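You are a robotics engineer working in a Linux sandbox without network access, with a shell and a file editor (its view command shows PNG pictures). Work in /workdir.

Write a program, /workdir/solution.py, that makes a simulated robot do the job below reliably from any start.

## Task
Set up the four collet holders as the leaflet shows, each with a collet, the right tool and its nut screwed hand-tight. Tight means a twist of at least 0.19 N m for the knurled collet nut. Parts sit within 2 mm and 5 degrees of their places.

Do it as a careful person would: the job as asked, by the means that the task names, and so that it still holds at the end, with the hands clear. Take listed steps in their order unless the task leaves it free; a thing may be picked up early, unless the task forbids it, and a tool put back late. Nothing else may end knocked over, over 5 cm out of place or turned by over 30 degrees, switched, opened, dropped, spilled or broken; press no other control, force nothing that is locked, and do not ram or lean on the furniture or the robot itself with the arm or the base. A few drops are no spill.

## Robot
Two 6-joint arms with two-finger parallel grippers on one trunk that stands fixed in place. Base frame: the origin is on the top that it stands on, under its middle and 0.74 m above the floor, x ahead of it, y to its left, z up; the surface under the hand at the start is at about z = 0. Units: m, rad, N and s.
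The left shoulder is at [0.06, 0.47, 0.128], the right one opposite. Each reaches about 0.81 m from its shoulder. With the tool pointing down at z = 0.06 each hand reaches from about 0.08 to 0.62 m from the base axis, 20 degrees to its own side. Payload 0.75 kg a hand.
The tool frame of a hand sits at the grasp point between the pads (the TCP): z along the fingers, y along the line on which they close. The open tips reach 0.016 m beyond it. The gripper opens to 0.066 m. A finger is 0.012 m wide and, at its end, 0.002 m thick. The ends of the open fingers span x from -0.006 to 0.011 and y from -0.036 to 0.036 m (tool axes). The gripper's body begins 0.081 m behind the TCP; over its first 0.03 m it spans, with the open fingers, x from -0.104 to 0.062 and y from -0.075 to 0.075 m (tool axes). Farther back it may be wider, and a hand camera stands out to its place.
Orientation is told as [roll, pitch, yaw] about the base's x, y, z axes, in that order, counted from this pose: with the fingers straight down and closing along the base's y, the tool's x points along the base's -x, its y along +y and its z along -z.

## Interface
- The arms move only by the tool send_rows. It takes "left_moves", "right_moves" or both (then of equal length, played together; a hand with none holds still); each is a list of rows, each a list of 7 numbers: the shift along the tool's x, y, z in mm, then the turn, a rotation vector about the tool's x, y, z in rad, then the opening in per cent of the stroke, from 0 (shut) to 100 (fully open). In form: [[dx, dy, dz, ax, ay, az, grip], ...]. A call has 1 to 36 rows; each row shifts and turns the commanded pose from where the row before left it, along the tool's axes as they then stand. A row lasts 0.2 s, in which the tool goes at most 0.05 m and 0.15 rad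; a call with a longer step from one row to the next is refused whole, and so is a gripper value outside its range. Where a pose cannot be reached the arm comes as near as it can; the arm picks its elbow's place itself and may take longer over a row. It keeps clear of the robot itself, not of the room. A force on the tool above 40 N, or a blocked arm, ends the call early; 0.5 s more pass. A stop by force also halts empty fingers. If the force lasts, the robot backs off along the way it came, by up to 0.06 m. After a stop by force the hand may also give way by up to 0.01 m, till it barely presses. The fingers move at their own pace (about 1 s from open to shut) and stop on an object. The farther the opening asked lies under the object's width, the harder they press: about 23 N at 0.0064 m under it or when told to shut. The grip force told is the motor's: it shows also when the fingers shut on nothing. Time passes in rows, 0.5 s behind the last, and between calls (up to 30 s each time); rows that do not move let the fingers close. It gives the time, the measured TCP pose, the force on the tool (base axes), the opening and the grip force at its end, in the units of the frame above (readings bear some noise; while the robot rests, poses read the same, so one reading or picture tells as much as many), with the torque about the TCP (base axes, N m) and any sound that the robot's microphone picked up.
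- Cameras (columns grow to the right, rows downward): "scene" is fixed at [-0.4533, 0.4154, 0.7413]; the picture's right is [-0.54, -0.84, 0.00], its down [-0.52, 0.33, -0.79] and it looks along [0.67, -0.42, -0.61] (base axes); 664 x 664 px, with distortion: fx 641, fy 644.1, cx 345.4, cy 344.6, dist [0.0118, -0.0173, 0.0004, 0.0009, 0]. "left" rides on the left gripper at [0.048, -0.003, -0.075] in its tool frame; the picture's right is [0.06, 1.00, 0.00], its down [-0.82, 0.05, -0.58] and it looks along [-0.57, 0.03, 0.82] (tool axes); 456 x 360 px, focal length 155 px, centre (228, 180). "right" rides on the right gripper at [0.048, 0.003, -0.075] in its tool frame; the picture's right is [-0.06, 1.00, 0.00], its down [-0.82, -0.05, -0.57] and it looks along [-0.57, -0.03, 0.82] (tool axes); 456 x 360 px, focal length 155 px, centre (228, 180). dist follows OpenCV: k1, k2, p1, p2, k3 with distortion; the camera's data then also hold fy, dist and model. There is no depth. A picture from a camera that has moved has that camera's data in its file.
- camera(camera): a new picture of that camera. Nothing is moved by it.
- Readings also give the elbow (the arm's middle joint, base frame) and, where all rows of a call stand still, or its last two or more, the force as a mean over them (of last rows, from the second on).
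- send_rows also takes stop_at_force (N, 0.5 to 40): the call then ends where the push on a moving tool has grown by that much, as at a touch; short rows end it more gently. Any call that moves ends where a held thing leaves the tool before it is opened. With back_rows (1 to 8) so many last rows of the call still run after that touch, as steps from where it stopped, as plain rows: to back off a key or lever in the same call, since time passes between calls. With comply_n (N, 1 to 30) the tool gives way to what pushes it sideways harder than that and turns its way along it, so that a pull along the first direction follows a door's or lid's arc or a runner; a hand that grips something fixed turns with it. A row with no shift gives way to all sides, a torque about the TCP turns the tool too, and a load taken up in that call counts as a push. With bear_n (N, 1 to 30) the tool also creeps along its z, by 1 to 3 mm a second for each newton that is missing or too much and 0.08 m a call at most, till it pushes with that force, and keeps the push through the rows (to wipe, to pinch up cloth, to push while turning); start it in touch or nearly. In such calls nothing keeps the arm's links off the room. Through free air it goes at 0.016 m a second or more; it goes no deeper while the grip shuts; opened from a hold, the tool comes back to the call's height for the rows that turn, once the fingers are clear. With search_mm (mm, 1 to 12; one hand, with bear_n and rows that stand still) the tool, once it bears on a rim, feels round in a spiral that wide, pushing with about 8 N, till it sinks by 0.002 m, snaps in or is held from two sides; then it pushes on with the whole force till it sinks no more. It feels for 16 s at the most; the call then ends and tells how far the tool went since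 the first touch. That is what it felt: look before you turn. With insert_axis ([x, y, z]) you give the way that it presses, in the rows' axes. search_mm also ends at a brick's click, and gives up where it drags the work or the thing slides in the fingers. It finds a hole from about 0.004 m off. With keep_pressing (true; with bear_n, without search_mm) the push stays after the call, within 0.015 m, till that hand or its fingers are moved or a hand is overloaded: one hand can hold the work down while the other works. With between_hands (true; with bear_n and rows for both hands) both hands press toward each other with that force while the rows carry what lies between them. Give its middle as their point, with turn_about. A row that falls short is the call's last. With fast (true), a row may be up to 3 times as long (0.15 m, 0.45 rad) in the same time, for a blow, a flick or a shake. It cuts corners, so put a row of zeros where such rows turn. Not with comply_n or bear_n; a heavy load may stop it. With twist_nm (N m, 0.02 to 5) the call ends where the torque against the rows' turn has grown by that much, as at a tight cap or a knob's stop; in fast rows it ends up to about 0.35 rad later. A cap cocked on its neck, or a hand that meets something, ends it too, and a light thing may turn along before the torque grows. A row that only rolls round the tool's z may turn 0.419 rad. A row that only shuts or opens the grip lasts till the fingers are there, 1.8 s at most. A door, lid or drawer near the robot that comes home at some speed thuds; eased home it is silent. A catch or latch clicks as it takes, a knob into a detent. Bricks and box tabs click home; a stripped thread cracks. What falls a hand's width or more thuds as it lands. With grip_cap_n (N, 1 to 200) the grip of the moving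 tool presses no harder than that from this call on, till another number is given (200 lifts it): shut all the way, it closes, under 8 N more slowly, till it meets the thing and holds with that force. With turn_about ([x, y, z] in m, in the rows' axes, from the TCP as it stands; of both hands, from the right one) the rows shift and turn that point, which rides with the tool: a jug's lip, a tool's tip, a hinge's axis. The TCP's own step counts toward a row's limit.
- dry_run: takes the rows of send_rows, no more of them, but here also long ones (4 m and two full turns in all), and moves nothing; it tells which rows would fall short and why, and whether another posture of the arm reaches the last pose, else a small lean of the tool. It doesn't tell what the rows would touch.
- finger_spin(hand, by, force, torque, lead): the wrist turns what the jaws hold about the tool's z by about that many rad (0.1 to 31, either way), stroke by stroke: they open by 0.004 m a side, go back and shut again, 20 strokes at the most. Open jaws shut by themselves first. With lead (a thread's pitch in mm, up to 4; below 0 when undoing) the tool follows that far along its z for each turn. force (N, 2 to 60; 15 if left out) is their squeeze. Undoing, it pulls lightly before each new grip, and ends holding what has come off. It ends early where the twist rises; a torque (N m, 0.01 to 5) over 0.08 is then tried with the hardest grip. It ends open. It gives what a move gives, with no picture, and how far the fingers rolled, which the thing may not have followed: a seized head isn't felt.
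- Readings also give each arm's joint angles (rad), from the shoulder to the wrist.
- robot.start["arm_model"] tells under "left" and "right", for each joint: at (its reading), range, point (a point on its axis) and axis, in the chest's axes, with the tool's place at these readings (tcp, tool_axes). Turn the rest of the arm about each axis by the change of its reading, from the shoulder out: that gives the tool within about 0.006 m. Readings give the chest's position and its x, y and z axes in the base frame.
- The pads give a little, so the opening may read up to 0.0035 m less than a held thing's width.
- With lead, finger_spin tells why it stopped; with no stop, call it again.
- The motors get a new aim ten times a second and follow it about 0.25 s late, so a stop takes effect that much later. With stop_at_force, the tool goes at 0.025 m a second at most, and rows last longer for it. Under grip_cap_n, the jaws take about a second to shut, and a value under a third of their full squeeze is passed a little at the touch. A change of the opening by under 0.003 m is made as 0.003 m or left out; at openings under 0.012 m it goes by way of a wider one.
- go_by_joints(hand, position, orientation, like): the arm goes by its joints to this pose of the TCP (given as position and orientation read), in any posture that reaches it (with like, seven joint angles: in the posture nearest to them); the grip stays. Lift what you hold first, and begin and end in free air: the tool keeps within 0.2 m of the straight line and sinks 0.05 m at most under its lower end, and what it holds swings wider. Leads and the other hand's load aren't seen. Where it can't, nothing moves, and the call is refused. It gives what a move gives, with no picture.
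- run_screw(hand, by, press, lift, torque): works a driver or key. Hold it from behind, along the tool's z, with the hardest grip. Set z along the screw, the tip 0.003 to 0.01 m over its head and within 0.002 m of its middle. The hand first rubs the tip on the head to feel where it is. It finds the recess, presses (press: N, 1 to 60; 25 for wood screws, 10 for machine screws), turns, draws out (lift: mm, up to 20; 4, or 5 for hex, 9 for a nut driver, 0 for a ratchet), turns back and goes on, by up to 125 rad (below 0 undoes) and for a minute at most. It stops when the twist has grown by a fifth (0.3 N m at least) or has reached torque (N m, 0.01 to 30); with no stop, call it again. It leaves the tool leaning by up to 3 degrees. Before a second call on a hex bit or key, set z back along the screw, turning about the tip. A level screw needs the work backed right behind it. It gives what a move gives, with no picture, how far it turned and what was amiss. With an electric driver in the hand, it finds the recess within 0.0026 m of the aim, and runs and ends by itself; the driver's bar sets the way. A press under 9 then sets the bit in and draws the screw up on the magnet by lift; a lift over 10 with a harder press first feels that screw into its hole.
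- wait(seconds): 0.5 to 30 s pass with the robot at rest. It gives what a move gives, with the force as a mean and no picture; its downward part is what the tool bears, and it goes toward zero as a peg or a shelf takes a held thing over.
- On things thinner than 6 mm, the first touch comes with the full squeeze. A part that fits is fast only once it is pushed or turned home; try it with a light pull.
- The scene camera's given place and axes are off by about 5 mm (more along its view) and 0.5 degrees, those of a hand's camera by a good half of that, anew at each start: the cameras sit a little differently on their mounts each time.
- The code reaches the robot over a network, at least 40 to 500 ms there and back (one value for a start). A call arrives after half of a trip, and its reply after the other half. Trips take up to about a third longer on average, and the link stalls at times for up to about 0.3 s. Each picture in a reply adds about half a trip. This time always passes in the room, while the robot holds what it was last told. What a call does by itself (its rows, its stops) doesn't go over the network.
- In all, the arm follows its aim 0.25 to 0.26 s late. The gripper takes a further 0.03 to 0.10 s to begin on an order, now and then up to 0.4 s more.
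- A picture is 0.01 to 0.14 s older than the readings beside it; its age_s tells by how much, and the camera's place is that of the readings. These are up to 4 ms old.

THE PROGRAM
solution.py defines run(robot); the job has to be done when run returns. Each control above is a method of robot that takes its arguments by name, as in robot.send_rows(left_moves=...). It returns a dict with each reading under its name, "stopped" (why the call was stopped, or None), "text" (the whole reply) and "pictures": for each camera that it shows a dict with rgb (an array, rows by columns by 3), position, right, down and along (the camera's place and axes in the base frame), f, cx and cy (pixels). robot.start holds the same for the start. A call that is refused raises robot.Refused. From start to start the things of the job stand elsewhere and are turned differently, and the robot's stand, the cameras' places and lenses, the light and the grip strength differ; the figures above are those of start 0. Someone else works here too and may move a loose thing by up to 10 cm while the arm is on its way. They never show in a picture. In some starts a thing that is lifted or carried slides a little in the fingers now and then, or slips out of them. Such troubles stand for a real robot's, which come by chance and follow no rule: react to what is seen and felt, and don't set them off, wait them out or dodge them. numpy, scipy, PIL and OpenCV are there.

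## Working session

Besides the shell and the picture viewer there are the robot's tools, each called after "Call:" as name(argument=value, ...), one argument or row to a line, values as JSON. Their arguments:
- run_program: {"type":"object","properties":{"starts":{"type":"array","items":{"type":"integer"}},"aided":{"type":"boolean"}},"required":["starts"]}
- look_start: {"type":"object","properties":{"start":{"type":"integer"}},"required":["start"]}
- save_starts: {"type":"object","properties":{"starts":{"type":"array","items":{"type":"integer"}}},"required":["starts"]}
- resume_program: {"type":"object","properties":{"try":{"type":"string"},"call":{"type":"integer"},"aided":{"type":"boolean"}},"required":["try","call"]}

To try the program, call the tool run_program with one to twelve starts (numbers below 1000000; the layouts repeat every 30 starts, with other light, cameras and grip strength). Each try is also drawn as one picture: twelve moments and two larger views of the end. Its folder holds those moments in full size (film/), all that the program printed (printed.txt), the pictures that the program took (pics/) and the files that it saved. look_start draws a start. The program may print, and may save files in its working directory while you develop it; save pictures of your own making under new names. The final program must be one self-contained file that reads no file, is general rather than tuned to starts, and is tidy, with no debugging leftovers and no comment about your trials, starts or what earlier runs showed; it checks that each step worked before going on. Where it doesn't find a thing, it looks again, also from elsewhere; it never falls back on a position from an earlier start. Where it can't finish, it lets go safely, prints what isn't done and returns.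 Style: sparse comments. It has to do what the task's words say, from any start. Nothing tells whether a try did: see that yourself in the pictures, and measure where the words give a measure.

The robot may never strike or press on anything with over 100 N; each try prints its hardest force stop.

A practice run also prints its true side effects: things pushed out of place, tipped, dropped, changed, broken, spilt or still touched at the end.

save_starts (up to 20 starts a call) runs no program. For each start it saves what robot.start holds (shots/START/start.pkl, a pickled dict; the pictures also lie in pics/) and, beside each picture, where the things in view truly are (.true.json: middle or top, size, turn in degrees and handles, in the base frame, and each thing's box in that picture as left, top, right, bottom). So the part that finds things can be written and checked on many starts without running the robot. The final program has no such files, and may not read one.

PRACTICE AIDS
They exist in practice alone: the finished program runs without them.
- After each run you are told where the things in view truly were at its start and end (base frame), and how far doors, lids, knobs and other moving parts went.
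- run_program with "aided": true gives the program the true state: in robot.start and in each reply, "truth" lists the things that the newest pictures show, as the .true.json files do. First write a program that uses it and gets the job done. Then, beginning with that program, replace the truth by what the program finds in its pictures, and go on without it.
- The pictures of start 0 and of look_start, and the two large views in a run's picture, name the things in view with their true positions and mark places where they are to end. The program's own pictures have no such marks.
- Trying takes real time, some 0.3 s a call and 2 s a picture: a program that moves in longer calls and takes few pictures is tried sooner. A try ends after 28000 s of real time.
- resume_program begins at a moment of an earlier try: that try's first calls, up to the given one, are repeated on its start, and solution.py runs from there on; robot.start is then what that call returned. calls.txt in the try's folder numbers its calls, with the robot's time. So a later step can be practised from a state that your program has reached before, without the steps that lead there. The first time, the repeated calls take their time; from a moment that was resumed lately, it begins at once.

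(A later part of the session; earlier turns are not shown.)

```bash
cd /workdir && cat dev/p3.py
```

```text
from p2 import *  #DEV


# ---------------------------------------------------------------- arms

STROKE, TIP = 0.066, 0.016
PAD = np.array([2.5, 0, 9]) * MM                    # where parts are held, in the hand's frame
PLAY = np.array([2.5, 11, 4.5, 2, 2, 2]) * 0.001    # half of each joint's dead band
STICKY = np.array([0.1, 0.08, 0.01, 0.002, 0.002, 0.002])    # how much each joint is spared in small moves
REACH, WRIST = 0.592, 0.200


class Trouble(Exception):
    """A step did not work."""


def straight(a, b, gap=0.036):
    step = a.step_to(b)
    count = int(max(norm(step[:3]) / gap, norm(step[3:]) / 0.125)) + 1
    return [a.moved(step * (k + 1) / count) for k in range(count)]


def hand_gap(hand, opening, points):
    """Room between the hand and some points or the bench; the fingers' share counts double."""
    def box(*spans):
        return np.sqrt(sum(np.maximum(np.maximum(low - v, v - high), 0) ** 2 for v, low, high in spans)).min()

    x, y, z = hand.into(points).T
    y, depth = abs(y), np.clip(TIP - z, 0, 0.097)
    fingers = box((x, -MM - 0.16 * depth, 7 * MM + 0.3 * depth), (z, -0.081, TIP),
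                  (y, opening / 2, opening / 2 + np.minimum(3 * MM + 0.55 * depth, 0.042)))
    body = box((x, -0.104, 0.062), (y, 0, 0.075), (z, -0.22, -0.081))
    camera = box((x, 0.03, 0.066), (y, 0, 0.025), (z, -0.1, -0.07))
    bench = hand.out(np.array(list(product((-0.104, 0.066), (-0.075, 0.075), [-0.075]))))[:, 2].min()
    return min(2 * fingers, body, camera, bench)


class Arm:
    """Moves one hand to true poses, allowing for the arm's errors and the play in its joints."""

    def __init__(self, robot, side, calibration):
        self.robot, self.side, self.calibration = robot, side, calibration
        self.sign = 1 if side == "left" else -1
        self.chain = Chain(robot.start, side)
        self.shoulder = self.chain.points[1]
        self.note(robot.start)
        self.aim, self.slack, self.opening = self.q, np.zeros(6), self.width
        self.given_mount = self.chain.forward(self.q)[0].inverse() @ given_pose(robot.start["pictures"][side])
        self.mount, self.mount_fits = self.given_mount, []
        self.part = self.held = None

    def note(self, reply):
        self.q = np.array(reply[self.side + "_joint angles"])[JOINTS]
        self.width = reply[self.side + "_gripper_width"]
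        self.twist = reply[self.side + "_wrist_torque"][2]

    @property
    def pose(self):
        return self.chain.forward(self.q, self.calibration.error(self.side))[0]

    def polar(self, hand):
        """A pose as bearing and distance from the shoulder, height, and yaw from that bearing, roll and pitch."""
        out = hand.p - self.shoulder
        yaw, roll, pitch = Rotation.from_matrix(hand.R @ attitude(0)).as_euler("ZXY")
        return np.array([bearing(out), norm(out[:2]), hand.p[2], wrap(yaw - bearing(out)), roll, pitch])

    def from_polar(self, angle, distance, z, yaw, roll, pitch):
        R = turn([0, 0, angle + yaw]) @ turn([roll, 0, 0]) @ attitude(0, -pitch)
        return Pose(level(self.shoulder, z) + distance * heading(angle), R)

    def headroom(self, hand):
        """How far the hand could rise from a pose before the arm is stretched out."""
        wrist = hand.p - WRIST * hand.R[:, 2] - self.shoulder
        spare = REACH ** 2 - wrist[0] ** 2 - wrist[1] ** 2
        return np.sqrt(spare) - wrist[2] if spare > 0 else -1.0

    def joints_along(self, poses):
        path, q = [], self.q
        for pose in poses:
            q = self.chain.inverse(pose, q, self.calibration.error(self.side))
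            if q is None or (q < self.chain.range[:, 0] + 0.03).any() or (q > self.chain.range[:, 1] - 0.03).any():
                return None
            path.append(q)
        return path

    def commands(self, path):
        """Joint commands for a path, each with the side of the dead band that it leans on."""
        sag, slack, commands = self.aim - self.q - self.slack, self.slack, []
        for before, q in zip([self.q] + path, path):
            slack = np.clip(slack + 6 * (q - before), -PLAY, PLAY)
            commands.append((q + sag + slack, slack))
        return commands

    def rows(self, aims):
        hands = [self.chain.forward(aim)[0] for aim in [self.aim] + aims]
        steps = [a.inverse() @ b for a, b in zip(hands, hands[1:])]
        grip = min(100.0, 100 * self.opening / STROKE)
        return [[*(step.p / MM).tolist(), *turn_of(step.R).tolist(), grip] for step in steps]

    def can_follow(self, poses):
        path = self.joints_along(poses)
        if path is None:
            return False
        aims = [aim for aim, _ in self.commands(path)][::-(len(path) // 30 + 1)][::-1]
        try:
            return "every row is in reach" in self.robot.dry_run(**{self.side + "_moves": self.rows(aims)})
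        except self.robot.Refused:
            return False

    def can_reach(self, goal, rise):
        """Whether the hand can come down to a pose from that far above it, whatever lies between."""
        a, b = self.polar(self.pose), self.polar(goal.shifted(rise * UP))
        poses = [self.from_polar(*(a + (b - a) * share)) for share in np.linspace(0.1, 1, 10)]
        poses = [pose.shifted(min(0.15, self.headroom(pose), max(0, 0.2 - pose.p[2])) * UP) for pose in poses]
        return self.can_follow(poses + straight(poses[-1], goal, 0.05))

    def send(self, rows, aim, slack):
        reply = self.robot.send_rows(**{self.side + "_moves": rows})
        MOVES.append((self.side, self.aim, self.q, [aim], np.array(reply[self.side + "_joint angles"])[JOINTS], CTX["robot"].n, reply[self.side + "_ft_force"], self.opening))  #DEV
        self.note(reply)
        self.aim, self.slack = aim, slack
        lag = self.chain.forward(self.q)[0].step_to(self.chain.forward(aim)[0])
        if reply["stopped"] or norm(lag[:3]) > 0.04 or norm(lag[3:]) > 0.15:
            self.aim, self.slack = self.q, np.zeros(6)
            raise Trouble(reply["stopped"] or "the arm fell short")
        if self.part and self.width < self.part.kind.radius:
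            raise Trouble(f"the {self.part.kind.name} slipped out")

    def play(self, commands):
        for first in range(0, len(commands), 36):
            some = commands[first:first + 36]
            self.send(self.rows([aim for aim, _ in some]), *some[-1])

    def follow(self, poses):
        path = self.joints_along(poses)
        if path is None:
            raise Trouble("a pose is out of reach")
        self.play(self.commands(path))

    def move(self, goal, gap=0.02):
        self.follow(straight(self.pose, goal, gap))

    def rise(self, height, gap=0.02):
        self.move(self.pose.shifted(min(height, self.headroom(self.pose) + 0.01) * UP), gap)

    def miss(self, goal):
        """The step from the held part's foot, or else from the pads, to where that lies at a goal."""
        hand, point = self.pose, self.held.p if self.part else PAD
        return np.r_[goal.out(point) - hand.out(point), turn_of(goal.R @ hand.R.T)]

    def nudge(self, goal):
        """A small move, made mostly by the elbow and wrist, as the shoulder sticks and jumps."""
        hand, slopes, _ = self.chain.forward(self.q, self.calibration.error(self.side))
        J, weight = slopes[:, :6], np.array([1, 1, 0.5, 0.05, 0.05, 0.05])
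        J[:3] += cross(J[3:].T, hand.R @ (self.held.p if self.part else PAD)).T
        step = np.linalg.lstsq(np.vstack([J * weight[:, None], np.diag(STICKY)]),
                               np.r_[self.miss(goal) * weight, np.zeros(6)], rcond=None)[0]
        self.play(self.commands([self.q + step]))

    def settle(self, goal, within=0.7 * MM):
        for _ in range(6):
            miss = self.miss(goal)
            if norm(miss[:3]) > 5 * MM or norm(miss[3:]) > 1.5 * DEG:
                self.move(goal)
            elif norm(miss[:3] * [1, 1, 0.4]) > within:
                self.nudge(goal)
            else:
                break

    def roll(self, angle, sink=0.0):
        """Turns the wrist alone; screwing in is positive."""
        count = int(abs(angle) / 0.41) + 1
        hand = self.chain.forward(self.aim)[0] @ Pose(sink * UP, turn(angle * UP))
        aim = self.chain.inverse(hand, self.aim - angle * np.eye(6)[5])
        row = [0, 0, sink / MM / count, 0, 0, angle / count, 100 * self.opening / STROKE]
        self.send([[float(value) for value in row]] * count, self.aim if aim is None else aim, self.slack)

    def grip(self, opening):
        self.opening = opening
        self.play([(self.aim, self.slack)])

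    def look(self):
        picture = Picture(self.robot.camera(camera=self.side)["pictures"][self.side], self.width)
        if self.width > 0.06 and len(self.mount_fits) < 5:
            fit = Fit(picture, lambda x: (finger_outline(self.width), self.given_mount.moved(x).inverse()),
                      [2 * MM] * 3 + [0.25 * DEG] * 3, noise=0.5)
            if fit.score > 0.6:
                self.mount_fits.append(fit.x)
                self.mount = self.given_mount.moved(np.median(self.mount_fits, 0))
        picture.mask_fingers(self.mount)
        picture.arm, picture.q = self, self.q
        self.calibration.wander(self.side, self.pose)
        self.place(picture)
        keep(self, picture)  #DEV
        return picture

    def place(self, picture):
        """Gives a picture its pose by the present calibration; returns how that shifts the rack in it."""
        hand, slopes, _ = self.chain.forward(picture.q, self.calibration.error(self.side))
        picture.pose = hand @ self.mount
        return self.calibration.sight(self.side, hand, slopes)

    def sight_rack(self, picture, loads, tries=3):
        """Improves the calibration from the rack in a picture; tells whether it was seen well."""
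        H = self.place(picture)
        rack, camera, prior = self.calibration.rack(), picture.pose.inverse(), H @ self.calibration.P @ H.T

        def model(x):
            frame = camera @ rack.moved(x)
            return rack_outline(frame.inverse().p, loads), frame

        fit = Fit(picture, model, prior, tries)
        trace("rack", picture, fit)  #DEV
        if fit.score < 0.4 or fit.seen < 50:
            return False
        spread = np.linalg.inv(fit.information + np.eye(6))
        self.calibration.update(H, fit.x + spread @ np.linalg.solve(prior, fit.x), 4 * spread)
        self.place(picture)
        return True

    def find_rack(self, picture, loads):
        state, guess = self.calibration, guess_rack(picture)
        kept, yaw = (state.x.copy(), state.P.copy()), bearing(guess.R[:, 0])
        if state.P[0, 0] > 0.05 ** 2:
            state.x[:3] = guess.p[0], guess.p[1], yaw
        across = np.zeros((3, 6))
        across[:2, :3], across[2, 5] = np.linalg.svd([guess.p - picture.pose.p])[2][1:], 1
        state.update(across @ self.place(picture), across @ state.rack().step_to(guess),
                     np.diag([0.008, 0.008, 2.5 * DEG]) ** 2)
        if self.sight_rack(picture, loads, tries=8):
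            return True
        state.x, state.P = kept
        return False
```

```bash
cd /workdir && cat dev/p4.py
```

```text
from p3 import *  #DEV


# ---------------------------------------------------------------- the bench

class Part:
    def __init__(self, kind, pose):
        self.kind, self.pose = kind, pose

    def points(self):
        return self.pose.out(column(self.kind.radius, 0, self.kind.height))


def fit_frame(picture, outline, frame, prior, tries=3):
    """Fits a level thing's place, and its yaw if the prior has a fourth number; gives the frame and the fit."""
    def moved(x):
        return frame.moved(np.r_[x[:3], 0, 0, x[3:].sum()])

    def model(x):
        seen = picture.pose.inverse() @ moved(x)
        return outline(seen.inverse().p), seen

    fit = Fit(picture, model, prior, tries)
    trace("frame", picture, fit)  #DEV
    return moved(fit.x), fit


class Bench:
    """What stands where."""

    def __init__(self, calibration):
        self.calibration = calibration
        self.leaflet, self.blocks, self.parts = None, {}, []
        self.loads = [[] for _ in range(4)]

    def holder(self, index):
        return self.calibration.rack().out(holder_place(index))

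    def cylinders(self):
        return [[(kind.radius + MM, kind.seat, kind.seat + kind.height) for kind in load] for load in self.loads]

    def points(self, skip=None):
        """Points on everything that a hand has to keep clear of."""
        def slab(frame, half_x, half_y, height):
            return frame.out(sheet([-half_x, -half_y, height], [2 * half_x, 0, 0], [0, 2 * half_y, 0]))

        clouds = [column(0.045, 0, 0.045), slab(self.calibration.rack(), *RACK)]
        for index, load in enumerate(self.cylinders()):
            shapes = [(FLANGE_R, RACK[2], FLANGE_Z), (NOSE_R, FLANGE_Z, NOSE_Z), *load]
            clouds += [self.holder(index) + column(*shape) for shape in shapes]
        clouds += [slab(frame, BLOCK_HALF, BLOCK_HALF, height) for height, frame in self.blocks.items()]
        clouds += [part.points() for part in self.parts if part is not skip]
        if self.leaflet:
            clouds.append(self.leaflet.out(sheet([0, -LEAFLET_HALF, 0], [0, 2 * LEAFLET_HALF, 0], LEAFLET_TOP)))
        return np.vstack(clouds)

    def on_block(self, height, place):
        return height in self.blocks and abs(self.blocks[height].into(place)[:2]).max() < BLOCK_HALF

    def is_open(self, place):
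        """Whether a collet or nut can stand at a place."""
        behind, along, _ = self.leaflet.into(place) if self.leaflet else (-1, 0, 0)
        return not ((abs(self.calibration.rack().into(place)[:2]) < np.add(RACK[:2], 0.008)).all()
                    or (behind > -0.005 and abs(along) < LEAFLET_HALF + 0.01) or self.on_block(TOOL_BLOCK, place)
                    or norm(place[:2]) < 0.06 or norm(abs(place[:2]) - [0.06, 0.47]) < 0.105)

    def note_parts(self, pictures):
        """Adds the collets and nuts that the pictures show."""
        for kind, z in ((NUT, 0.012), (COLLET, 0.034)):
            seen = [(steepness, place, picture) for picture in pictures for place, _ in spots(picture, kind, z)
                    for steepness in [unit(picture.pose.p - place)[2]] if steepness > 0.55]
            for _, place, picture in sorted(seen, key=lambda sighting: -sighting[0]):
                if self.is_open(place) and all(norm((place - part.pose.p)[:2]) > kind.radius + part.kind.radius
                                               for part in self.parts):
                    floor = 0.010 if self.on_block(COLLET_BLOCK, place) else 0.0
                    frame, fit = fit_frame(picture, lambda eye: part_outline(kind, eye),
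                                           standing(*place[:2], z=floor), [4 * MM, 4 * MM, MM])
                    if fit.score > 0.58 and fit.seen > 20:
                        self.parts.append(Part(kind, frame))
                        say("noted", self, kind, self.parts[-1].pose.p)  #DEV

    def fit_block(self, picture, height, frame, spread):
        frame, fit = fit_frame(picture, lambda eye: block_outline(height, eye), frame,
                               [spread, spread, 3 * MM, 10 * spread])
        return frame, fit.score * min(1, fit.seen / 40)

    def note_blocks(self, pictures):
        """Finds the blocks; the one with the tools lies to the right of the rack."""
        for frame in guess_blocks(pictures):
            height = TOOL_BLOCK if self.calibration.rack().into(frame.p)[1] < 0 else COLLET_BLOCK
            self.blocks[height] = frame
            log("block", height, frame.p * 1000, bearing(frame.R[:, 0]) / DEG)  #DEV

    def note_tools(self, pictures):
        """Tells the tools in the block apart by their colours."""
        block = self.blocks[TOOL_BLOCK]
        holes = block.out(BLOCK_HOLES) + 0.007 * UP
        colours = [tip_colour(pictures, level(hole)) for hole in holes]
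        if min(map(len, colours)) == 0:
            return
        colours = [np.median(colour, 0) for colour in colours]
        for hole, colour in zip(holes, colours):  #DEV
            T = [t for t in CTX["robot"].truth or [] if t["name"] in ("spot drill", "twist drill", "countersink", "reamer")]  #DEV
            log("COLOUR", T and min(T, key=lambda t: norm((t["centre"] - hole)[:2]))["name"], colour)  #DEV
        kinds = [kind for kind, load in zip(TOOLS, self.loads) if kind not in load]
        order = min(permutations(range(4), len(kinds)), key=lambda order: sum(
            norm(np.log(colours[hole] / kind.colour)) for hole, kind in zip(order, kinds)))
        self.parts = [part for part in self.parts if part.kind not in TOOLS]
        self.parts += [Part(kind, Pose(holes[hole], np.eye(3))) for hole, kind in zip(order, kinds)]
        for part in self.parts[-len(kinds):]:  #DEV
            say("noted", self, part.kind, part.pose.p)  #DEV

    def locate(self, picture, part, spread):
        """Corrects a part's place from a close picture; tells whether it is there."""
        if part.kind in TOOLS:
            old = self.blocks[TOOL_BLOCK]
            new, score = self.fit_block(picture, TOOL_BLOCK, old, spread)
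            if score < 0.4:
                return False
            for other in self.parts:
                if other.kind in TOOLS and self.on_block(TOOL_BLOCK, other.pose.p):
                    other.pose = Pose(new.out(old.into(other.pose.p)), other.pose.R)
            self.blocks[TOOL_BLOCK] = new
            return True
        frame, fit = fit_frame(picture, lambda eye: part_outline(part.kind, eye), part.pose,
                               [spread, spread, min(spread, 3 * MM)])
        if fit.score < 0.45 or fit.seen < 15:
            return False
        part.pose = frame
        return True


# ---------------------------------------------------------------- the job

LEANS = np.array([0, 10, -10, 20, -20, 30, -30, 38, 45, 52]) * DEG
SPINS = np.arange(24) * 15 * DEG


def hold_on(kind, lean):
    """A part's pose in the hand that holds it."""
    R = attitude(0, lean)
    pad = PAD * [0.5, 1, 1] if kind is NUT else PAD
    return Pose(kind.hold * UP - R @ pad, R).inverse()


def opening_for(kind):
    return 2 * kind.radius + (0.016 if kind is NUT else 0.02)


class Job:
    def __init__(self, robot):
        self.calibration = Calibration()
        self.bench = Bench(self.calibration)
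        self.arms = [Arm(robot, side, self.calibration) for side in ("left", "right")]

    # ---- getting about

    def gap(self, arm, hand, points):
        points = points[norm(points - hand.p, axis=1) < 0.28]
        if not len(points):
            return min(0.1, hand.p[2] - TIP)
        gap = min(hand_gap(hand, arm.opening or arm.width, points), 2 * (hand.p[2] - TIP))
        if arm.part:
            kind, frame = arm.part.kind, hand @ arm.held
            local = frame.into(points)
            local[:, 2] -= np.clip(local[:, 2], 0, kind.height)
            sideways = np.maximum(norm(local[:, :2], axis=1) - kind.radius, 0)
            gap = min(gap, 2 * np.hypot(sideways, local[:, 2]).min(), 2 * frame.p[2])
        return gap

    def route(self, arm, goal, skip=None):
        """Poses up, across and down to a goal that keep clear of everything, or None."""
        start, points = arm.pose, self.bench.points(skip)
        a, b = arm.polar(start), arm.polar(goal)
        shares = np.linspace(0, 1, int((abs(b - a) / [0.06, 0.03, 1, 0.1, 0.1, 0.1]).max()) + 3)
        options = []
        for rise, pull in product((0, 0.03, 0.06, 0.1, 0.15), (0, 0.05, 0.12, -0.08)):
            across = []
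            for share in shares:
                way = a + (b - a) * share
                way[1] = max(way[1] - pull * np.sin(np.pi * share), min(way[1], 0.24))
                way[2] = max(a[2], b[2]) + rise
                pose = arm.from_polar(*way)
                across.append(pose.shifted(min(0, arm.headroom(pose)) * UP))
            corners = [start, *across, goal]
            gap = min(self.gap(arm, pose, points) for pose in across)
            if gap > 0.008:
                options.append((gap, [pose for p, q in zip(corners, corners[1:]) for pose in
                                      straight(p, q) + [q] * (q is across[0] or q is across[-1])]))
                if gap > 0.035 and arm.can_follow(options[-1][1]):
                    return options[-1][1]
        tight = sorted((option for option in options if option[0] <= 0.035), key=lambda option: -option[0])
        return next((poses for _, poses in tight[:4] if arm.can_follow(poses)), None)

    def make_way(self, arm):
        for other in self.arms:
            if other is not arm:
                self.park(other)

    def travel(self, arm, goal, skip=None):
        self.make_way(arm)
        poses = self.route(arm, goal, skip)
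        if poses is None:
            raise Trouble("there is no clear way")
        arm.follow(poses)

    def park(self, arm):
        goal = Pose([0.30, 0.47 * arm.sign, 0.28], attitude(0))
        if norm(arm.pose.p - goal.p) > 0.05:
            arm.follow(self.route(arm, goal) or straight(arm.pose, goal))

    def view(self, arm, x, y, z, yaw=0.0, lean=0.0):
        """A picture from a place, or None where the hand cannot go there."""
        try:
            goal, arm.opening = Pose([x, y, z], attitude(yaw, lean)), STROKE
            while arm.headroom(goal) < 0.01:
                goal = goal.shifted(0.01 * unit(level(arm.shoulder - goal.p)))
            self.travel(arm, goal)
        except Trouble as trouble:
            log("no view", x, y, z, trouble)  #DEV
            return None
        return arm.look()

    # ---- looking round

    def calibrate(self, arm):
        """Finds the rack and learns the arm's errors from it."""
        bench, side = self.bench, arm.sign
        for x, y, yaw in ((0.28, 0.10, 0), (0.24, 0.04, 0.3), (0.34, 0.06, -0.3), (0.28, 0.16, -1.5), (0.2, 0.1, 0)):
            picture = self.view(arm, x, y * side, 0.3, yaw * side)
            if picture and arm.find_rack(picture, bench.cylinders()):
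                break
        else:
            raise Trouble("the rack was not found")
        pictures = [picture]
        for x, y, z, yaw in ((0, 0.06, 0.17, -0.6), (0.02, 0.10, 0.17, 0.5), (-0.02, 0.2, 0.24, -1.4)):
            picture = self.view(arm, *self.calibration.rack().out(np.array([x, y * side, z])), yaw * side)
            if picture:
                arm.sight_rack(picture, bench.cylinders())
                pictures.append(picture)
        return pictures

    def look_over(self, arm):
        views = ((0.30, 0.12, 0.27, 0, 0.4), (0.24, 0.02, 0.25, -1.57, 0), (0.24, 0.18, 0.25, -1.57, 0),
                 (0.26, 0.35, 0.25, -1.57, 0))
        pictures = [self.view(arm, x, y * arm.sign, z, yaw * arm.sign, lean) for x, y, z, yaw, lean in views]
        return [picture for picture in pictures if picture]

    def survey(self, first=False):
        bench, pictures = self.bench, []
        for arm in self.arms:
            pictures += (self.calibrate(arm) if first else []) + self.look_over(arm)
        for picture in pictures:
            picture.arm.place(picture)
        bench.leaflet = guess_leaflet(pictures) or bench.leaflet
        log("leaflet", bench.leaflet and (bench.leaflet.p * 1000, bearing(bench.leaflet.R[:, 0]) / DEG), "rack", self.calibration.x[:3] * 1000)  #DEV
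        bench.parts = []
        bench.note_blocks(pictures)
        bench.note_parts(pictures)
        if TOOL_BLOCK in bench.blocks:
            self.study_tools()

    def study_tools(self):
        bench, arm, pictures = self.bench, self.arms[1], []
        for yaw in (0.0, 1.0):
            block = bench.blocks[TOOL_BLOCK]
            picture = self.view(arm, *level(block.p + 0.03 * heading(yaw), 0.16), yaw)
            if picture:
                frame, score = bench.fit_block(picture, TOOL_BLOCK, block, 8 * MM)
                if score > 0.4:
                    bench.blocks[TOOL_BLOCK] = frame
                    pictures.append(picture)
        if pictures:
            bench.note_tools(pictures)

    # ---- choosing grips

    def best_hand(self, arm, place, held, opening, rise, margin, skip=None):
        """The clearest hand pose, at any turn about the vertical, that has the held part at a place."""
        points, rated = self.bench.points(skip), []
        points = points[norm(points - place, axis=1) < 0.33]
        for spin in SPINS:
            hand = standing(*place[:2], spin, place[2]) @ held.inverse()
            yaw = arm.polar(hand)[3]
            if abs(yaw) < 2.8 and arm.headroom(hand) > rise:
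                gap = min(hand_gap(hand.shifted(z * UP), opening, points) for z in (0, 0.02, 0.05))
                if gap > margin:
                    across = abs(np.cos(bearing(hand.R[:, 1]) - bearing(self.calibration.rack().R[:, 1])))
                    rated.append((min(gap, 0.025) - 0.003 * abs(yaw) + 0.012 * across * (skip is None), hand))
        rated.sort(key=lambda option: -option[0])
        if rated:
            self.make_way(arm)
        return next((hand for _, hand in rated[:10] if arm.can_reach(hand, rise)), None)

    def seat_hand(self, arm, index, kind, held, margin):
        place = level(self.bench.holder(index), kind.seat + 4 * MM)
        rise = self.rim(index) + 0.008 - place[2]
        return self.best_hand(arm, place, held, opening_for(kind), rise, margin)

    def rim(self, index):
        """The height of what stands highest on a holder."""
        return max([NOSE_Z] + [kind.seat + kind.height for kind in self.bench.loads[index]])

    def plan(self, kind, index):
        """An arm, a part, a hold on it and the hand's pose for that, such that it can also be put in."""
        waiting = [i for i in range(4) if kind not in self.bench.loads[i]]
        towards = 1 if index == min(waiting) else -1
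        parts = sorted((part for part in self.bench.parts if part.kind is kind), key=lambda part: -towards * part.pose.p[1])
        arms = sorted(self.arms, key=lambda arm: norm(arm.shoulder - self.bench.holder(index)))
        seats = {}
        for part, margin, lean, arm in product(parts, (0.012, 0.005), LEANS, arms):
            held = hold_on(kind, lean)
            if (arm, lean, margin) not in seats:
                seats[arm, lean, margin] = self.seat_hand(arm, index, kind, held, margin)
            if seats[arm, lean, margin]:
                hand = self.best_hand(arm, part.pose.p, held, opening_for(kind), 0.07, margin, part)
                if hand:
                    log("PLAN", kind.name, index, arm.side, "lean %.0f margin %.0f" % (lean / DEG, margin * 1000), "at", part.pose.p * 1000, "yaw %.0f" % (arm.polar(hand)[3] / DEG))  #DEV
                    return arm, part, held, hand
        raise Trouble(f"no {kind.name} was found within reach")

    # ---- handling

    def check_hold(self, arm, picture, spread=3 * MM):
        """Measures whether the part has slid in the fingers."""
        kind, held = arm.part.kind, arm.held

        def moved(x):
            return held.moved(np.array([x[0], 0.1 * x[1], x[2], 0, x[3], 0]), PAD)

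        def model(x):
            seen = arm.mount.inverse() @ moved(x)
            return part_outline(kind, seen.inverse().p), seen

        fit = Fit(picture, model, [spread / 2, spread, spread, 12 * spread])
        trace("hold", picture, fit)  #DEV
        log("HOLD", kind.name, "foot moved", (moved(fit.x).p - held.p) * 1000, "score %.2f" % fit.score)  #DEV
        if fit.score > 0.5 and norm(moved(fit.x).p - held.p) > 3 * MM:
            arm.held = moved(fit.x)
        say("hold", self, kind, (arm.pose @ arm.held).p)  #DEV

    def pick(self, arm, part, held, hand):
        bench, kind = self.bench, part.kind

        def grasp(rise):
            return Pose(part.pose.p + rise * UP - hand.R @ held.p, hand.R)

        def locate(spread):
            if not bench.locate(arm.look(), part, spread):
                bench.parts.remove(part)
                raise Trouble(f"the {kind.name} is not where it was")
            say("located", self, kind, part.pose.p)  #DEV

        clear = kind.height - kind.hold + 0.014
        arm.opening = opening_for(kind)
        self.travel(arm, grasp(clear + min(0.035, arm.headroom(hand) - clear)), part)
        locate(8 * MM)
        arm.settle(grasp(clear), 2 * MM)
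        arm.move(grasp(0), 0.01)
        locate(3 * MM)
        arm.settle(grasp(0))
        arm.grip(0)
        if abs(arm.width - 2 * kind.radius + MM) > 3 * MM:
            raise Trouble(f"the {kind.name} was missed")
        bench.locate(arm.look(), part, 1.5 * MM)
        bench.parts.remove(part)
        spot = arm.pose.into(part.pose.p + kind.hold * UP) * [1, 0, 1]
        arm.part, arm.held = part, Pose(spot - kind.hold * held.R[:, 2], held.R)
        log("held", (arm.held.p - held.p) * 1000, "y", arm.pose.into(part.pose.p + kind.hold * UP)[1] * 1000)  #DEV
        say("gripped", self, kind, (arm.pose @ arm.held).p)  #DEV
        arm.follow([arm.pose.shifted(z * UP) for z in (0.005, 0.012, 0.02, 0.03, 0.045)])
        self.check_hold(arm, arm.look())  #DEV

    def sight(self, arm, picture):
        if arm.part:
            kind = arm.part.kind
            picture.cover((arm.mount.inverse() @ arm.held).out(column(kind.radius + 1.5 * MM, 0, kind.height)))
        if not arm.sight_rack(picture, self.bench.cylinders()):
            log("RACK NOT SEEN")  #DEV

    def lower(self, arm, over, mouth, end):
        """Lowers the held part till it is at the end or stands on something; gives its foot's height."""
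        z, push = (arm.pose @ arm.held).p[2], 0.0
        while z > end + 1.5 * MM and push < 0.01:
            step = min(z - end, 0.003 if abs(z - mouth - MM) < 0.007 else np.clip(z - mouth - 0.005, 0.008, 0.012))
            if z > mouth + MM:
                (arm.nudge if step < 0.004 else arm.move)(over(z - step))
            elif step < 0.004:
                arm.nudge(arm.pose.shifted(-step * UP))
            else:
                arm.move(arm.pose.shifted(-step * UP), 0.004)
            before, z = z, (arm.pose @ arm.held).p[2]
            push = max(0.0, push + step - (before - z))
            log("   lower z %.1f push %.1f" % (z * 1000, push * 1000), "off", -arm.miss(over(z))[:2] * 1000, "tilt", arm.miss(over(z))[3:5] / DEG)  #DEV
        return z

    def insert(self, arm, index):
        bench, kind = self.bench, arm.part.kind
        hand = self.seat_hand(arm, index, kind, arm.held, 0.004)
        if hand is None:
            raise Trouble(f"T{index + 1} cannot be reached")
        aside = np.zeros(3)

        def over(z):
            R = Rotation.align_vectors([UP], [hand.R @ arm.held.R[:, 2]])[0].as_matrix() @ hand.R
            return Pose(level(bench.holder(index), z) + aside - R @ arm.held.p, R)

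        rim = self.rim(index)
        mouth = NOSE_Z + 0.003 if kind is NUT else rim
        end = kind.seat + (0.005 if kind is NUT else 0.002)
        self.travel(arm, over(rim + min(0.022, arm.headroom(over(rim)))))
        picture = arm.look()
        self.check_hold(arm, picture)
        self.sight(arm, picture)
        ahead, across = hand.R[:, 1][[1, 0, 2]] * [-1, 1, 0], level(hand.R[:, 1])
        for x, y in ((0, 0), (2, 0), (-2, 0), (0, 2), (0, -2), (4, 0), (-4, 0)):
            aside = (x * ahead + y * across) * MM
            arm.settle(over(rim + 0.007), 1.5 * MM)
            self.sight(arm, arm.look())
            arm.settle(over(rim + 0.006))
            say("over", self, kind, level(bench.holder(index), (arm.pose @ arm.held).p[2]))  #DEV
            z = self.lower(arm, over, mouth, end)
            if z < (mouth + end) / 2 + MM:
                break
            log("BLOCKED at", z)  #DEV
            arm.move(arm.pose.shifted((rim + 0.007 - z) * UP), 0.005)
        else:
            raise Trouble(f"the {kind.name} does not go into T{index + 1}")
        self.sight(arm, arm.look()); aside = np.zeros(3); e = arm.miss(over(z))[:3]  #DEV
        log("ERR", kind.name, arm.side, "lean %.0f" % (np.arccos(-hand.R[2, 2]) / DEG), np.array([e @ ahead, e @ across]) * 1000, "tilt", np.array([arm.miss(over(z))[3:] @ ahead, arm.miss(over(z))[3:] @ across]) / DEG)  #DEV
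        say("down", self, kind, level(bench.holder(index), z))  #DEV
        arm.part = None
        arm.grip(opening_for(kind))
        arm.rise(0.02)
        bench.loads[index].append(kind)
        picture = arm.look()
        self.sight(arm, picture)
        if kind not in TOOLS:
            frame, fit = fit_frame(picture, lambda eye: part_outline(kind, eye), standing(*bench.holder(index)[:2], z=kind.seat), [MM, MM, 4 * MM])
            log("SEATFIT", kind.name, fit.x * 1000, "%.2f" % fit.score)  #DEV
        say("SEATED", self, kind, level(bench.holder(index), kind.seat))  #DEV

    def tighten(self, index):
        bench, held = self.bench, hold_on(NUT, 0)
        arm = min(self.arms, key=lambda arm: norm(arm.shoulder - bench.holder(index)))
        radial = bearing(bench.holder(index) - arm.shoulder)

        def hand(yaw, z):
            return standing(*bench.holder(index)[:2], radial + yaw, z) @ held.inverse()

        arm.opening = opening = 2 * NUT.radius + 0.01
        z = NUT.seat + 0.0045
        if norm(arm.pose.p - hand(0, z).p) > 0.04 or arm.pose.R[2, 2] > -0.99:
            self.travel(arm, hand(-radial, z + 0.02))
            self.sight(arm, arm.look())
        arm.settle(hand(arm.polar(arm.pose)[3], z), 1.5 * MM)
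        turned, tight = 0.0, False
        while turned < 36:
            arm.roll(arm.q[5] - 2.8)
            arm.settle(hand(arm.polar(arm.pose)[3], z), 1.2 * MM)
            arm.grip(0)
            peak = 0
            for _ in range(5 * tight):
                arm.roll(0.05)
                peak = max(peak, arm.twist)
            if peak > 0.28:
                break
            tight = False
            while arm.q[5] > -2.5 and not tight:
                angle = min(np.clip(17.5 - turned, 0.4, 2.0), arm.q[5] + 2.85)
                arm.roll(angle, 0.3 * MM * angle)
                turned, tight = turned + angle, arm.twist > 0.22
            log("STROKE turned %.1f" % turned, "twist", arm.twist, "tight", tight)  #DEV
            arm.grip(opening)
            z = NUT.seat + max(0, 0.0045 - turned * 0.24 * MM)
        arm.grip(opening)
        log("TIGHT turned %.1f" % turned, "peak", peak)  #DEV
        arm.rise(0.03)
        say("tight", self, NUT, level(bench.holder(index), NUT.seat))  #DEV

    def mount(self, kind, index):
        for attempt in range(3):
            arm = None
            try:
                arm, part, held, hand = self.plan(kind, index)
                self.pick(arm, part, held, hand)
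                self.insert(arm, index)
                return
            except Trouble as trouble:
                log("TROUBLE", kind.name, index, trouble)  #DEV
                print("TROUBLE", kind.name, index, trouble)  #DEV
                if arm:
                    arm.look()
                    if arm.part:
                        say("trouble", self, kind, np.zeros(3))  #DEV
                        if arm.width < kind.radius:  #DEV
                            arm.part = None; self.survey()  #DEV
                        raise
                    arm.grip(opening_for(kind))
                    arm.rise(0.05)
                self.survey()
        raise Trouble(f"T{index + 1} has no {kind.name}")

    def run(self):
        self.survey(first=True)
        for index in (3, 2, 1, 0):
            self.mount(COLLET, index)
        for index in range(4):
            self.mount(TOOLS[index], index)
        for index in range(4):
            self.mount(NUT, index)
            self.tighten(index)
        for arm in self.arms:
            self.park(arm)


def run(robot):
    Job(robot).run()
```

```bash
cd /workdir && cat dev/dbg.py dev/build.py dev/ld.py; ls dev runs | head -120; nproc; free -g
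```

```text
RUN = globals().get('run')
import pickle, json, time as _time
np.set_printoptions(suppress=True, precision=2, linewidth=220)
LOGF = open('log.txt', 'w')
PICS = []; MOVES = []
CTX = {}
def log(*a):
    print(*a, file=LOGF); LOGF.flush()
def draw(pic, outs, f=2):
    im = cv2.resize(np.clip(pic.colour*[200,160,115],0,255)[...,::-1].astype(np.uint8)*1, None, fx=f, fy=f, interpolation=cv2.INTER_CUBIC)
    for o, fr in outs:
        uv, n = pic.trace(o, fr)
        for (a, b), k in zip(uv, o[:, 6]):
            if k > 0 and abs(a) < 2000 and abs(b) < 2000:
                cv2.circle(im, (int(((a+.5)*f-.5)*16), int(((b+.5)*f-.5)*16)), 12, (0, 0, 255), -1, cv2.LINE_AA, 4)
    return im
def trace(tag, pic, fit):
    log('  fit', tag, 'pic', CTX.get('n'), 'score %.2f seen %d' % (fit.score, fit.seen), 'x', fit.x*1000, 'sd', fit.spread()*1000)
    pic.__dict__.setdefault('outs', []).append(fit.model(fit.x))
    cv2.imwrite('f%03d.jpg' % CTX.get('n', 0), draw(pic, pic.outs)[:480], [cv2.IMWRITE_JPEG_QUALITY, 88])
class Spy:
    def __init__(s, robot):
        s.r = robot; s.start = robot.start; s.Refused = robot.Refused; s.truth = robot.start.get('truth'); s.n = 0; CTX['robot'] = s
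    def __getattr__(s, name):
        def call(**kw):
            r = getattr(s.r, name)(**kw); s.n += 1
            if r.get('truth'): s.truth = r['truth']
            if name == 'camera': CTX['n'] = s.n; s.data = r['pictures'][kw['camera']]
            elif name != 'dry_run':
                side = kw.get('hand') or ('left' if 'left_moves' in kw else 'right')
                opts = {k: v for k, v in kw.items() if 'moves' not in k}
                log('  #%d' % s.n, name, side[0], len(kw.get(side+'_moves', [])), opts or '', 't', r['time_s'], 'p', np.array(r[side+'_position'])*1000, 'F', r[side+'_ft_force'], 'w', r[side+'_gripper_width'], r[side+'_grasp_force'], r['stopped'] or '', 'tw', r[side+'_wrist_torque'][2], {k: v for k, v in r.items() if not k.startswith(('left', 'right', 'chest', 'text', 'pictures', 'truth', 'time_s', 'stopped'))} or '')
            return r
        return call
def truths(name):
    return [t for t in CTX['robot'].truth if name in t['name'] and (name == t['name'] or 'block' not in t['name'])]
def keep(arm, pic, tag='', **kw):
    PICS.append(dict(tag=tag, n=CTX['n'], side=arm.side, rgb=CTX['robot'].data['rgb'], f=pic.f, cx=pic.centre[0]+.5, cy=pic.centre[1]+.5, width=pic.width, pose=(pic.pose.p, pic.pose.R), mount=(arm.mount.p, arm.mount.R), rack=arm.calibration.x[:3].copy(), truth=CTX['robot'].truth, held=arm.part and (arm.part.kind.name, arm.held.p, arm.held.R), **kw))
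def dump(): pickle.dump(PICS, open('pics.pkl', 'wb')); pickle.dump(MOVES, open('moves.pkl', 'wb'))
def say(tag, job, kind, near):
    if not CTX['robot'].truth: return log(tag)
    name = {'collet': 'collet', 'nut': 'knurled collet nut'}.get(kind.name, kind.name.split(' ', 1)[-1])
    T = truths(name); x = job.calibration.x
    off = level([.1855 + .05*round((x[0]-.1855)/.05) - x[0], .05*round(x[1]/.05) - x[1]])
    if not T: return log('TRUTH', tag, name, 'not shown')
    t = min(T, key=lambda t: norm(np.array(t['centre']) - near - kind.height/2*UP))
    log('TRUTH', tag, name, 'centre-mine', (np.array(t['centre']) - off - near - kind.height/2*UP)*1000, 'tilt', t['tilt'], 'z', t['foot_top_z'], 'at', t['centre'])
def run(robot):
    robot = Spy(robot); t0 = _time.process_time()
    try:
        (globals().get('experiment') or RUN)(robot)
    except Exception:
        import traceback; log(traceback.format_exc()); print(traceback.format_exc().splitlines()[-1])
    finally:
        log('END cpu %.0f' % (_time.process_time() - t0)); dump()
import sys,re
# usage: build.py final | build.py dev [extra files]
mode=sys.argv[1]
import glob
parts=sorted(glob.glob('/workdir/dev/p[0-9].py'))
if len(sys.argv)>2: parts=[f'/workdir/dev/p{k}.py' for k in sys.argv[2]]
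s=''
for p in parts:
    for l in open(p):
        if '#DEV' in l and (mode=='final' or l.startswith('from p')): continue
        s+=l
if mode!='final':
    s+='\n\n'+open('/workdir/dev/dbg.py').read()
    for f in sys.argv[3:]: s+='\n\n'+open('/workdir/dev/'+f).read()
s=re.sub(r'\n{4,}','\n\n\n',s)
open('/workdir/solution.py','w').write(s)
compile(s,'solution.py','exec');print(len(s.splitlines()),'lines')
import sys,pickle,glob,time; sys.path.insert(0,'/workdir/dev')
from p3 import *
from t1 import show
from plot import grid
def load(run):
    out=[]
    for d in pickle.load(open(run+'/pics.pkl','rb')):
        pic=Picture(d,d['width']);pic.pose=Pose(*d['pose']);pic.mount=Pose(*d['mount']);pic.mask_fingers(pic.mount);pic.d=d;out.append(pic)
    return out
def crop(pic,c,r=45,f=4,gamma=.8):
    im=np.clip(pic.d['rgb'][...,::-1],0,255);im=(255*(im/255)**gamma).astype(np.uint8)
    return cv2.warpAffine(im,np.float32([[f,0,(r-c[0])*f],[0,f,(r-c[1])*f]]),(2*r*f,2*r*f),flags=cv2.INTER_CUBIC)
dev:
an1.py
an2.py
an3.py
an4.py
an5.py
an6.py
an7.py
an8.py
an9.py
base.py
build.py
cal0.pkl
cl.py
dbg.py
edge0.py
kin.py
lay.py
ld.py
p1.py
p1_old.txt
p2.py
p3.py
p4.py
p4_old.txt
plot.py
quiet.txt
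sheet.py
t1.py
t10.py
t11.py
t12.py
t2.py
t3.py
t4.py
t5.py
t6.py
t7.py
t8.py
t9.py
x0.py
x1.py
x2.py
x3.py
x4.py
x5.py
x6.py
x7.py

runs:
003_start0
004_start0
005_start0
005_start13
006_start61
006_start62
006_start63
006_start64
006_start66
006_start67
006_start68
006_start70
006_start71
006_start78
006_start84
006_start86
007_start0
008_start0
008_start31
009_start0
010_start0
011_start0
012_start0
013_start0
014_start0
014_start1
014_start11
014_start7
015_start7
016_start7
017_start1
017_start11
017_start16
017_start2
017_start29
017_start3
017_start4
017_start5
017_start6
017_start7
017_start8
017_start9
018_start10
018_start12
018_start14
018_start15
018_start17
018_start18
018_start20
018_start24
2
               total        used        free      shared  buff/cache   available
Mem:               3           0           3           0           0           3
Swap:              0           0           0
```

View /workdir/start0/pics/000_scene.png

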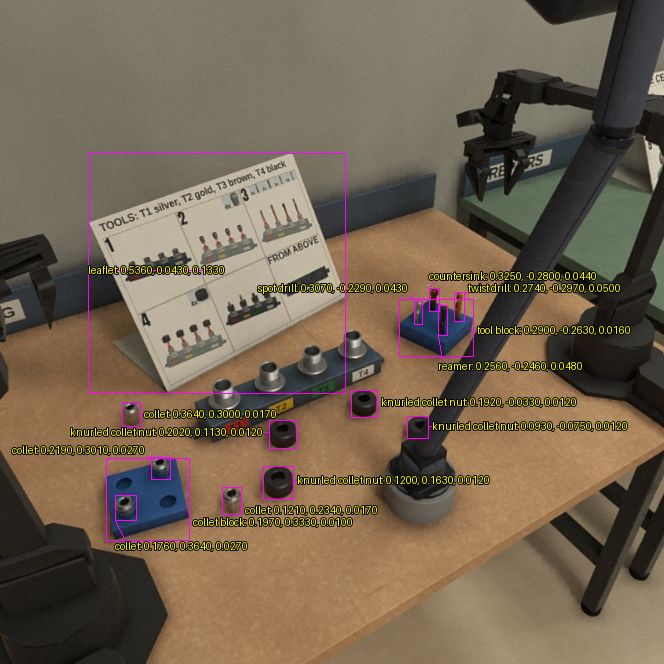

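```bash
cd /workdir && cat dev/t9.py; echo ------; cat dev/t8.py; echo -----; cat dev/t10.py; echo ------; cat dev/t12.py; echo -----; cat dev/lay.py; ls runs/017_start4 | head -30; ls shots | wc -l; ls shots/0 shots/0/pics
```

```text
import pickle,numpy as np,itertools
from numpy.linalg import norm
data,u,v=pickle.load(open('/tmp/d.pkl','rb'));S=np.arange(-5,32,.25)
def terms(a,b):
    rho=np.hypot(u,np.maximum(v,0));ins=(rho<.85)&(v>-1)
    D=b[:,ins]-a[ins]
    d=np.minimum(abs(D).mean(-1),.4).mean(-1)
    D2=D-np.clip(np.median(D,1,keepdims=True).mean(-1,keepdims=True),-.3,.3)
    d2=np.minimum(abs(D2).mean(-1),.4).mean(-1)
    w=((v>-1)&(abs(u)<.85))[1:]
    ga=np.diff(a,axis=0);gb=np.diff(b,axis=1)
    w1=w&(rho<1.35)[1:]
    sa=np.clip(ga,-.25,.25)[w1].ravel();sb=np.clip(gb,-.25,.25)[:,w1].reshape(len(b),-1)
    n1=sb@sa/norm(sb,axis=1)/norm(sa)
    ma=np.minimum(norm(ga,axis=-1),.3)[w1];mb=np.minimum(norm(gb,axis=-1),.3)[:,w1]
    ma=ma-ma.mean();mb=mb-mb.mean(1,keepdims=True)
    n2=mb@ma/norm(mb,axis=1)/norm(ma)
    out=(v>1.5)&(abs(u)<.5); ref=np.median(a[ins],0)
    o=np.minimum(abs(b[:,out]-np.median(b[:,ins],1)[:,None]).mean(-1),.3).mean(-1)
    return np.array([-d,-d2,n1,n2,o])
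T=[(x[:3],x[3],terms(*x[4:])) for x in data]
res=[]
for w in itertools.product((0,1),(0,1),(0,.3,.6),(0,.3,.6),(0,.5,1,2)):
    if not any(w):continue
    m=[]
    for k,t,F in T:
        c=np.array(w)@F;c=c/c.std();near=abs(S-t)<1.5;far=abs(S-t)>3
        m.append(c[near].max()-c[far].max())
    m=np.array(m);res.append((np.sort(m)[:4].mean(),w,np.sort(m)[:4].round(2),[T[i][0] for i in m.argsort()[:2]]))
for r in sorted(res,key=lambda r:-r[0])[:8]:print(r)
------
from t7 import *
S=np.arange(-5,32,.25)*MM
def patches(p,kind,held,s):
    r=min(kind.radius,.008); cam=p.mount.inverse()@held
    u,v=np.meshgrid(np.linspace(-1,1,11),np.linspace(-2,2,21))
    c=cam.out((kind.height-.7*r-s[:,None])*UP); ray=unit(c)
    e2=unit(cam.R[:,2]-ray*(ray@cam.R[:,2])[:,None]); e1=cross(ray,e2)
    px=p.pixels(c[:,None,None]+r*(u[...,None]*e1[:,None,None]+v[...,None]*e2[:,None,None]))
    return np.log(lookup(p.colour,px)+.03),u,v
data=[]
for run in sorted(glob.glob('/workdir/runs/017_*')):
    for ep in episodes(run):
        name,p,R=ep[1].d['held'];kind=KINDS[name]
        if kind not in TOOLS: continue
        a,u,v=patches(ep[0],kind,Pose(p,R),np.zeros(1))
        for pic in ep[1:4]:
            t={('rt3','silv'):16.2,('rt5','gold'):23.3}.get((run[-3:],name[:4]),.2)
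            data.append((run[-3:],name[:4],pic.d['n'],t,a[0],patches(pic,kind,Pose(p,R),S)[0]))
pickle.dump((data,u,v),open('/tmp/d.pkl','wb'))
-----
from ld import *
from p4 import *
import re,ast
np.set_printoptions(suppress=True,precision=2,linewidth=200)
NAMES={'collet':COLLET,'knurled collet nut':NUT,**{k.name.split(' ',1)[1]:k for k in TOOLS}}
def cases():
    for run in sorted(glob.glob('/workdir/runs/018_*')):
        P={p.d['n']:p for p in load(run)};F=[]
        for l in open(run+'/log.txt'):
            if l.startswith('LOOKS'): n0=int(l.split()[1])
            if l.startswith('FALLEN'): F.append((ast.literal_eval(l[7:]),[]))
            if l.startswith('CLOSE'): F[-1][1].append(P[int(l.split()[1])])
        n1=F[0][1][0].d['n'];x=P[n1].d['rack']
        off=level([.1855 + .05*round((x[0]-.1855)/.05) - x[0], .05*round(x[1]/.05) - x[1]])
        yield run[-2:],P,[p for n,p in P.items() if n0<n<n1],[(NAMES[t['name']],np.array(t['centre'])-off,t['tilt'],c) for t,c in F]
if __name__=='__main__':
  ims=[]
  for s,P,sur,F in cases():
    for kind,c,tilt,close in F:
        if kind in TOOLS and abs(tilt-90)<5:
            pts=lattice(c,.06,.001);f=mosaic(close,lambda v:np.minimum(norm(np.log(v.colour/v.light[...,None]),axis=-1)*4+np.clip(.5-v.light,0,1)*4,1)*(v.cold<.45),pts)
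            def T(x,y): return [2.*((abs(x)<kind.height/2)&(abs(y)<.006))-((abs(x)<kind.height/2+.004)&(abs(y)<.011))]
            sc,fr=best_match(pts,[f],T,.05,np.arange(0,180,2)*DEG);fr.p[2]=c[2]
            g=fr.out(lattice(np.zeros(3),.048,.00025)[:,144:241])
            p=close[-1];im=lookup(p.colour,p.project(g));col=np.median(im[100:280,38:59].reshape(-1,3),0)
            far=[np.median(q.sample(q.colour,fr.out(np.outer(np.linspace(-.025,.025,9),[1,0,0])))[0],0) for q in sur if q.sample(q.colour,c[None])[1][0] and unit(q.pose.p-c)[2]>.8]
            print(s,kind.name,col,np.median(far,0) if far else '')
            ims.append((kind.name,(255*(np.clip(im*[200,160,115],0,255)[...,::-1]/255)**.7).astype(np.uint8)))
  ims=[i for n,i in sorted(ims,key=lambda x:x[0])]
  for im in ims: im[::40,:4]=0
  cv2.imwrite('/workdir/v/a.png',np.hstack(ims))
------
from t11 import *
ims=[]
for s,P,sur,F in cases():
    for kind,c,tilt,close in F:
        if kind in TOOLS or (kind is NUT and s in('15','20') and tilt>100): continue
        pic=close[-1];g=lattice(c,.028,.00028);uv=pic.project(g)
        im=lookup(pic.d['rgb'],uv)[...,::-1].copy();cold=np.clip(lookup(pic.cold,uv)*800+60,0,255).astype(np.uint8)
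        cv2.putText(im,s,(2,14),0,.5,(0,255,0));ims.append((kind.name,tilt,im))
        if kind is COLLET and tilt<100 and len(ims)%3==0: ims.append((kind.name,tilt,cv2.cvtColor(cold,8)))
grid([i[2] for i in sorted(ims,key=lambda a:a[:2])],8,'/workdir/v/a.png')
-----
import json,glob,numpy as np
def truth(n):
    T={}
    for f in glob.glob(f'/workdir/shots/{n%30}/pics/*.true.json'):
        d=json.load(open(f))
        for t in d['things']: T[(t['name'],tuple(np.round(t['centre'],2)))]=t
    return list(T.values())
if __name__=='__main__':
  print(set(t['name'] for n in range(30) for t in truth(n)))
  for n in range(30):
    T=truth(n);g=lambda k:' '.join('%d,%d'%tuple(np.round(np.array(t['centre'][:2])*100))+('b' if t['foot_top_z'][0]>.005 and k=='collet' else '') for t in T if t['name']==k)
    lf=[t for t in T if t['name']=='leaflet'][0]
    print(n,'L',g('leaflet'),lf['yaw'],'| C',g('collet'),'| N',g('knurled collet nut'),'| T',g('tool block'))
calls.txt
f005.jpg
f008.jpg
f011.jpg
f014.jpg
f031.jpg
f034.jpg
f037.jpg
f040.jpg
f052.jpg
f055.jpg
f058.jpg
f067.jpg
f070.jpg
f074.jpg
f076.jpg
f080.jpg
f083.jpg
f095.jpg
f098.jpg
f103.jpg
f106.jpg
f108.jpg
f110.jpg
f114.jpg
f117.jpg
f128.jpg
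f131.jpg
f155.jpg
f158.jpg
40
shots/0:
pics
start.pkl

shots/0/pics:
000_left.json
000_left.png
000_left.true.json
000_right.json
000_right.png
000_right.true.json
000_scene.json
000_scene.png
000_scene.true.json
```

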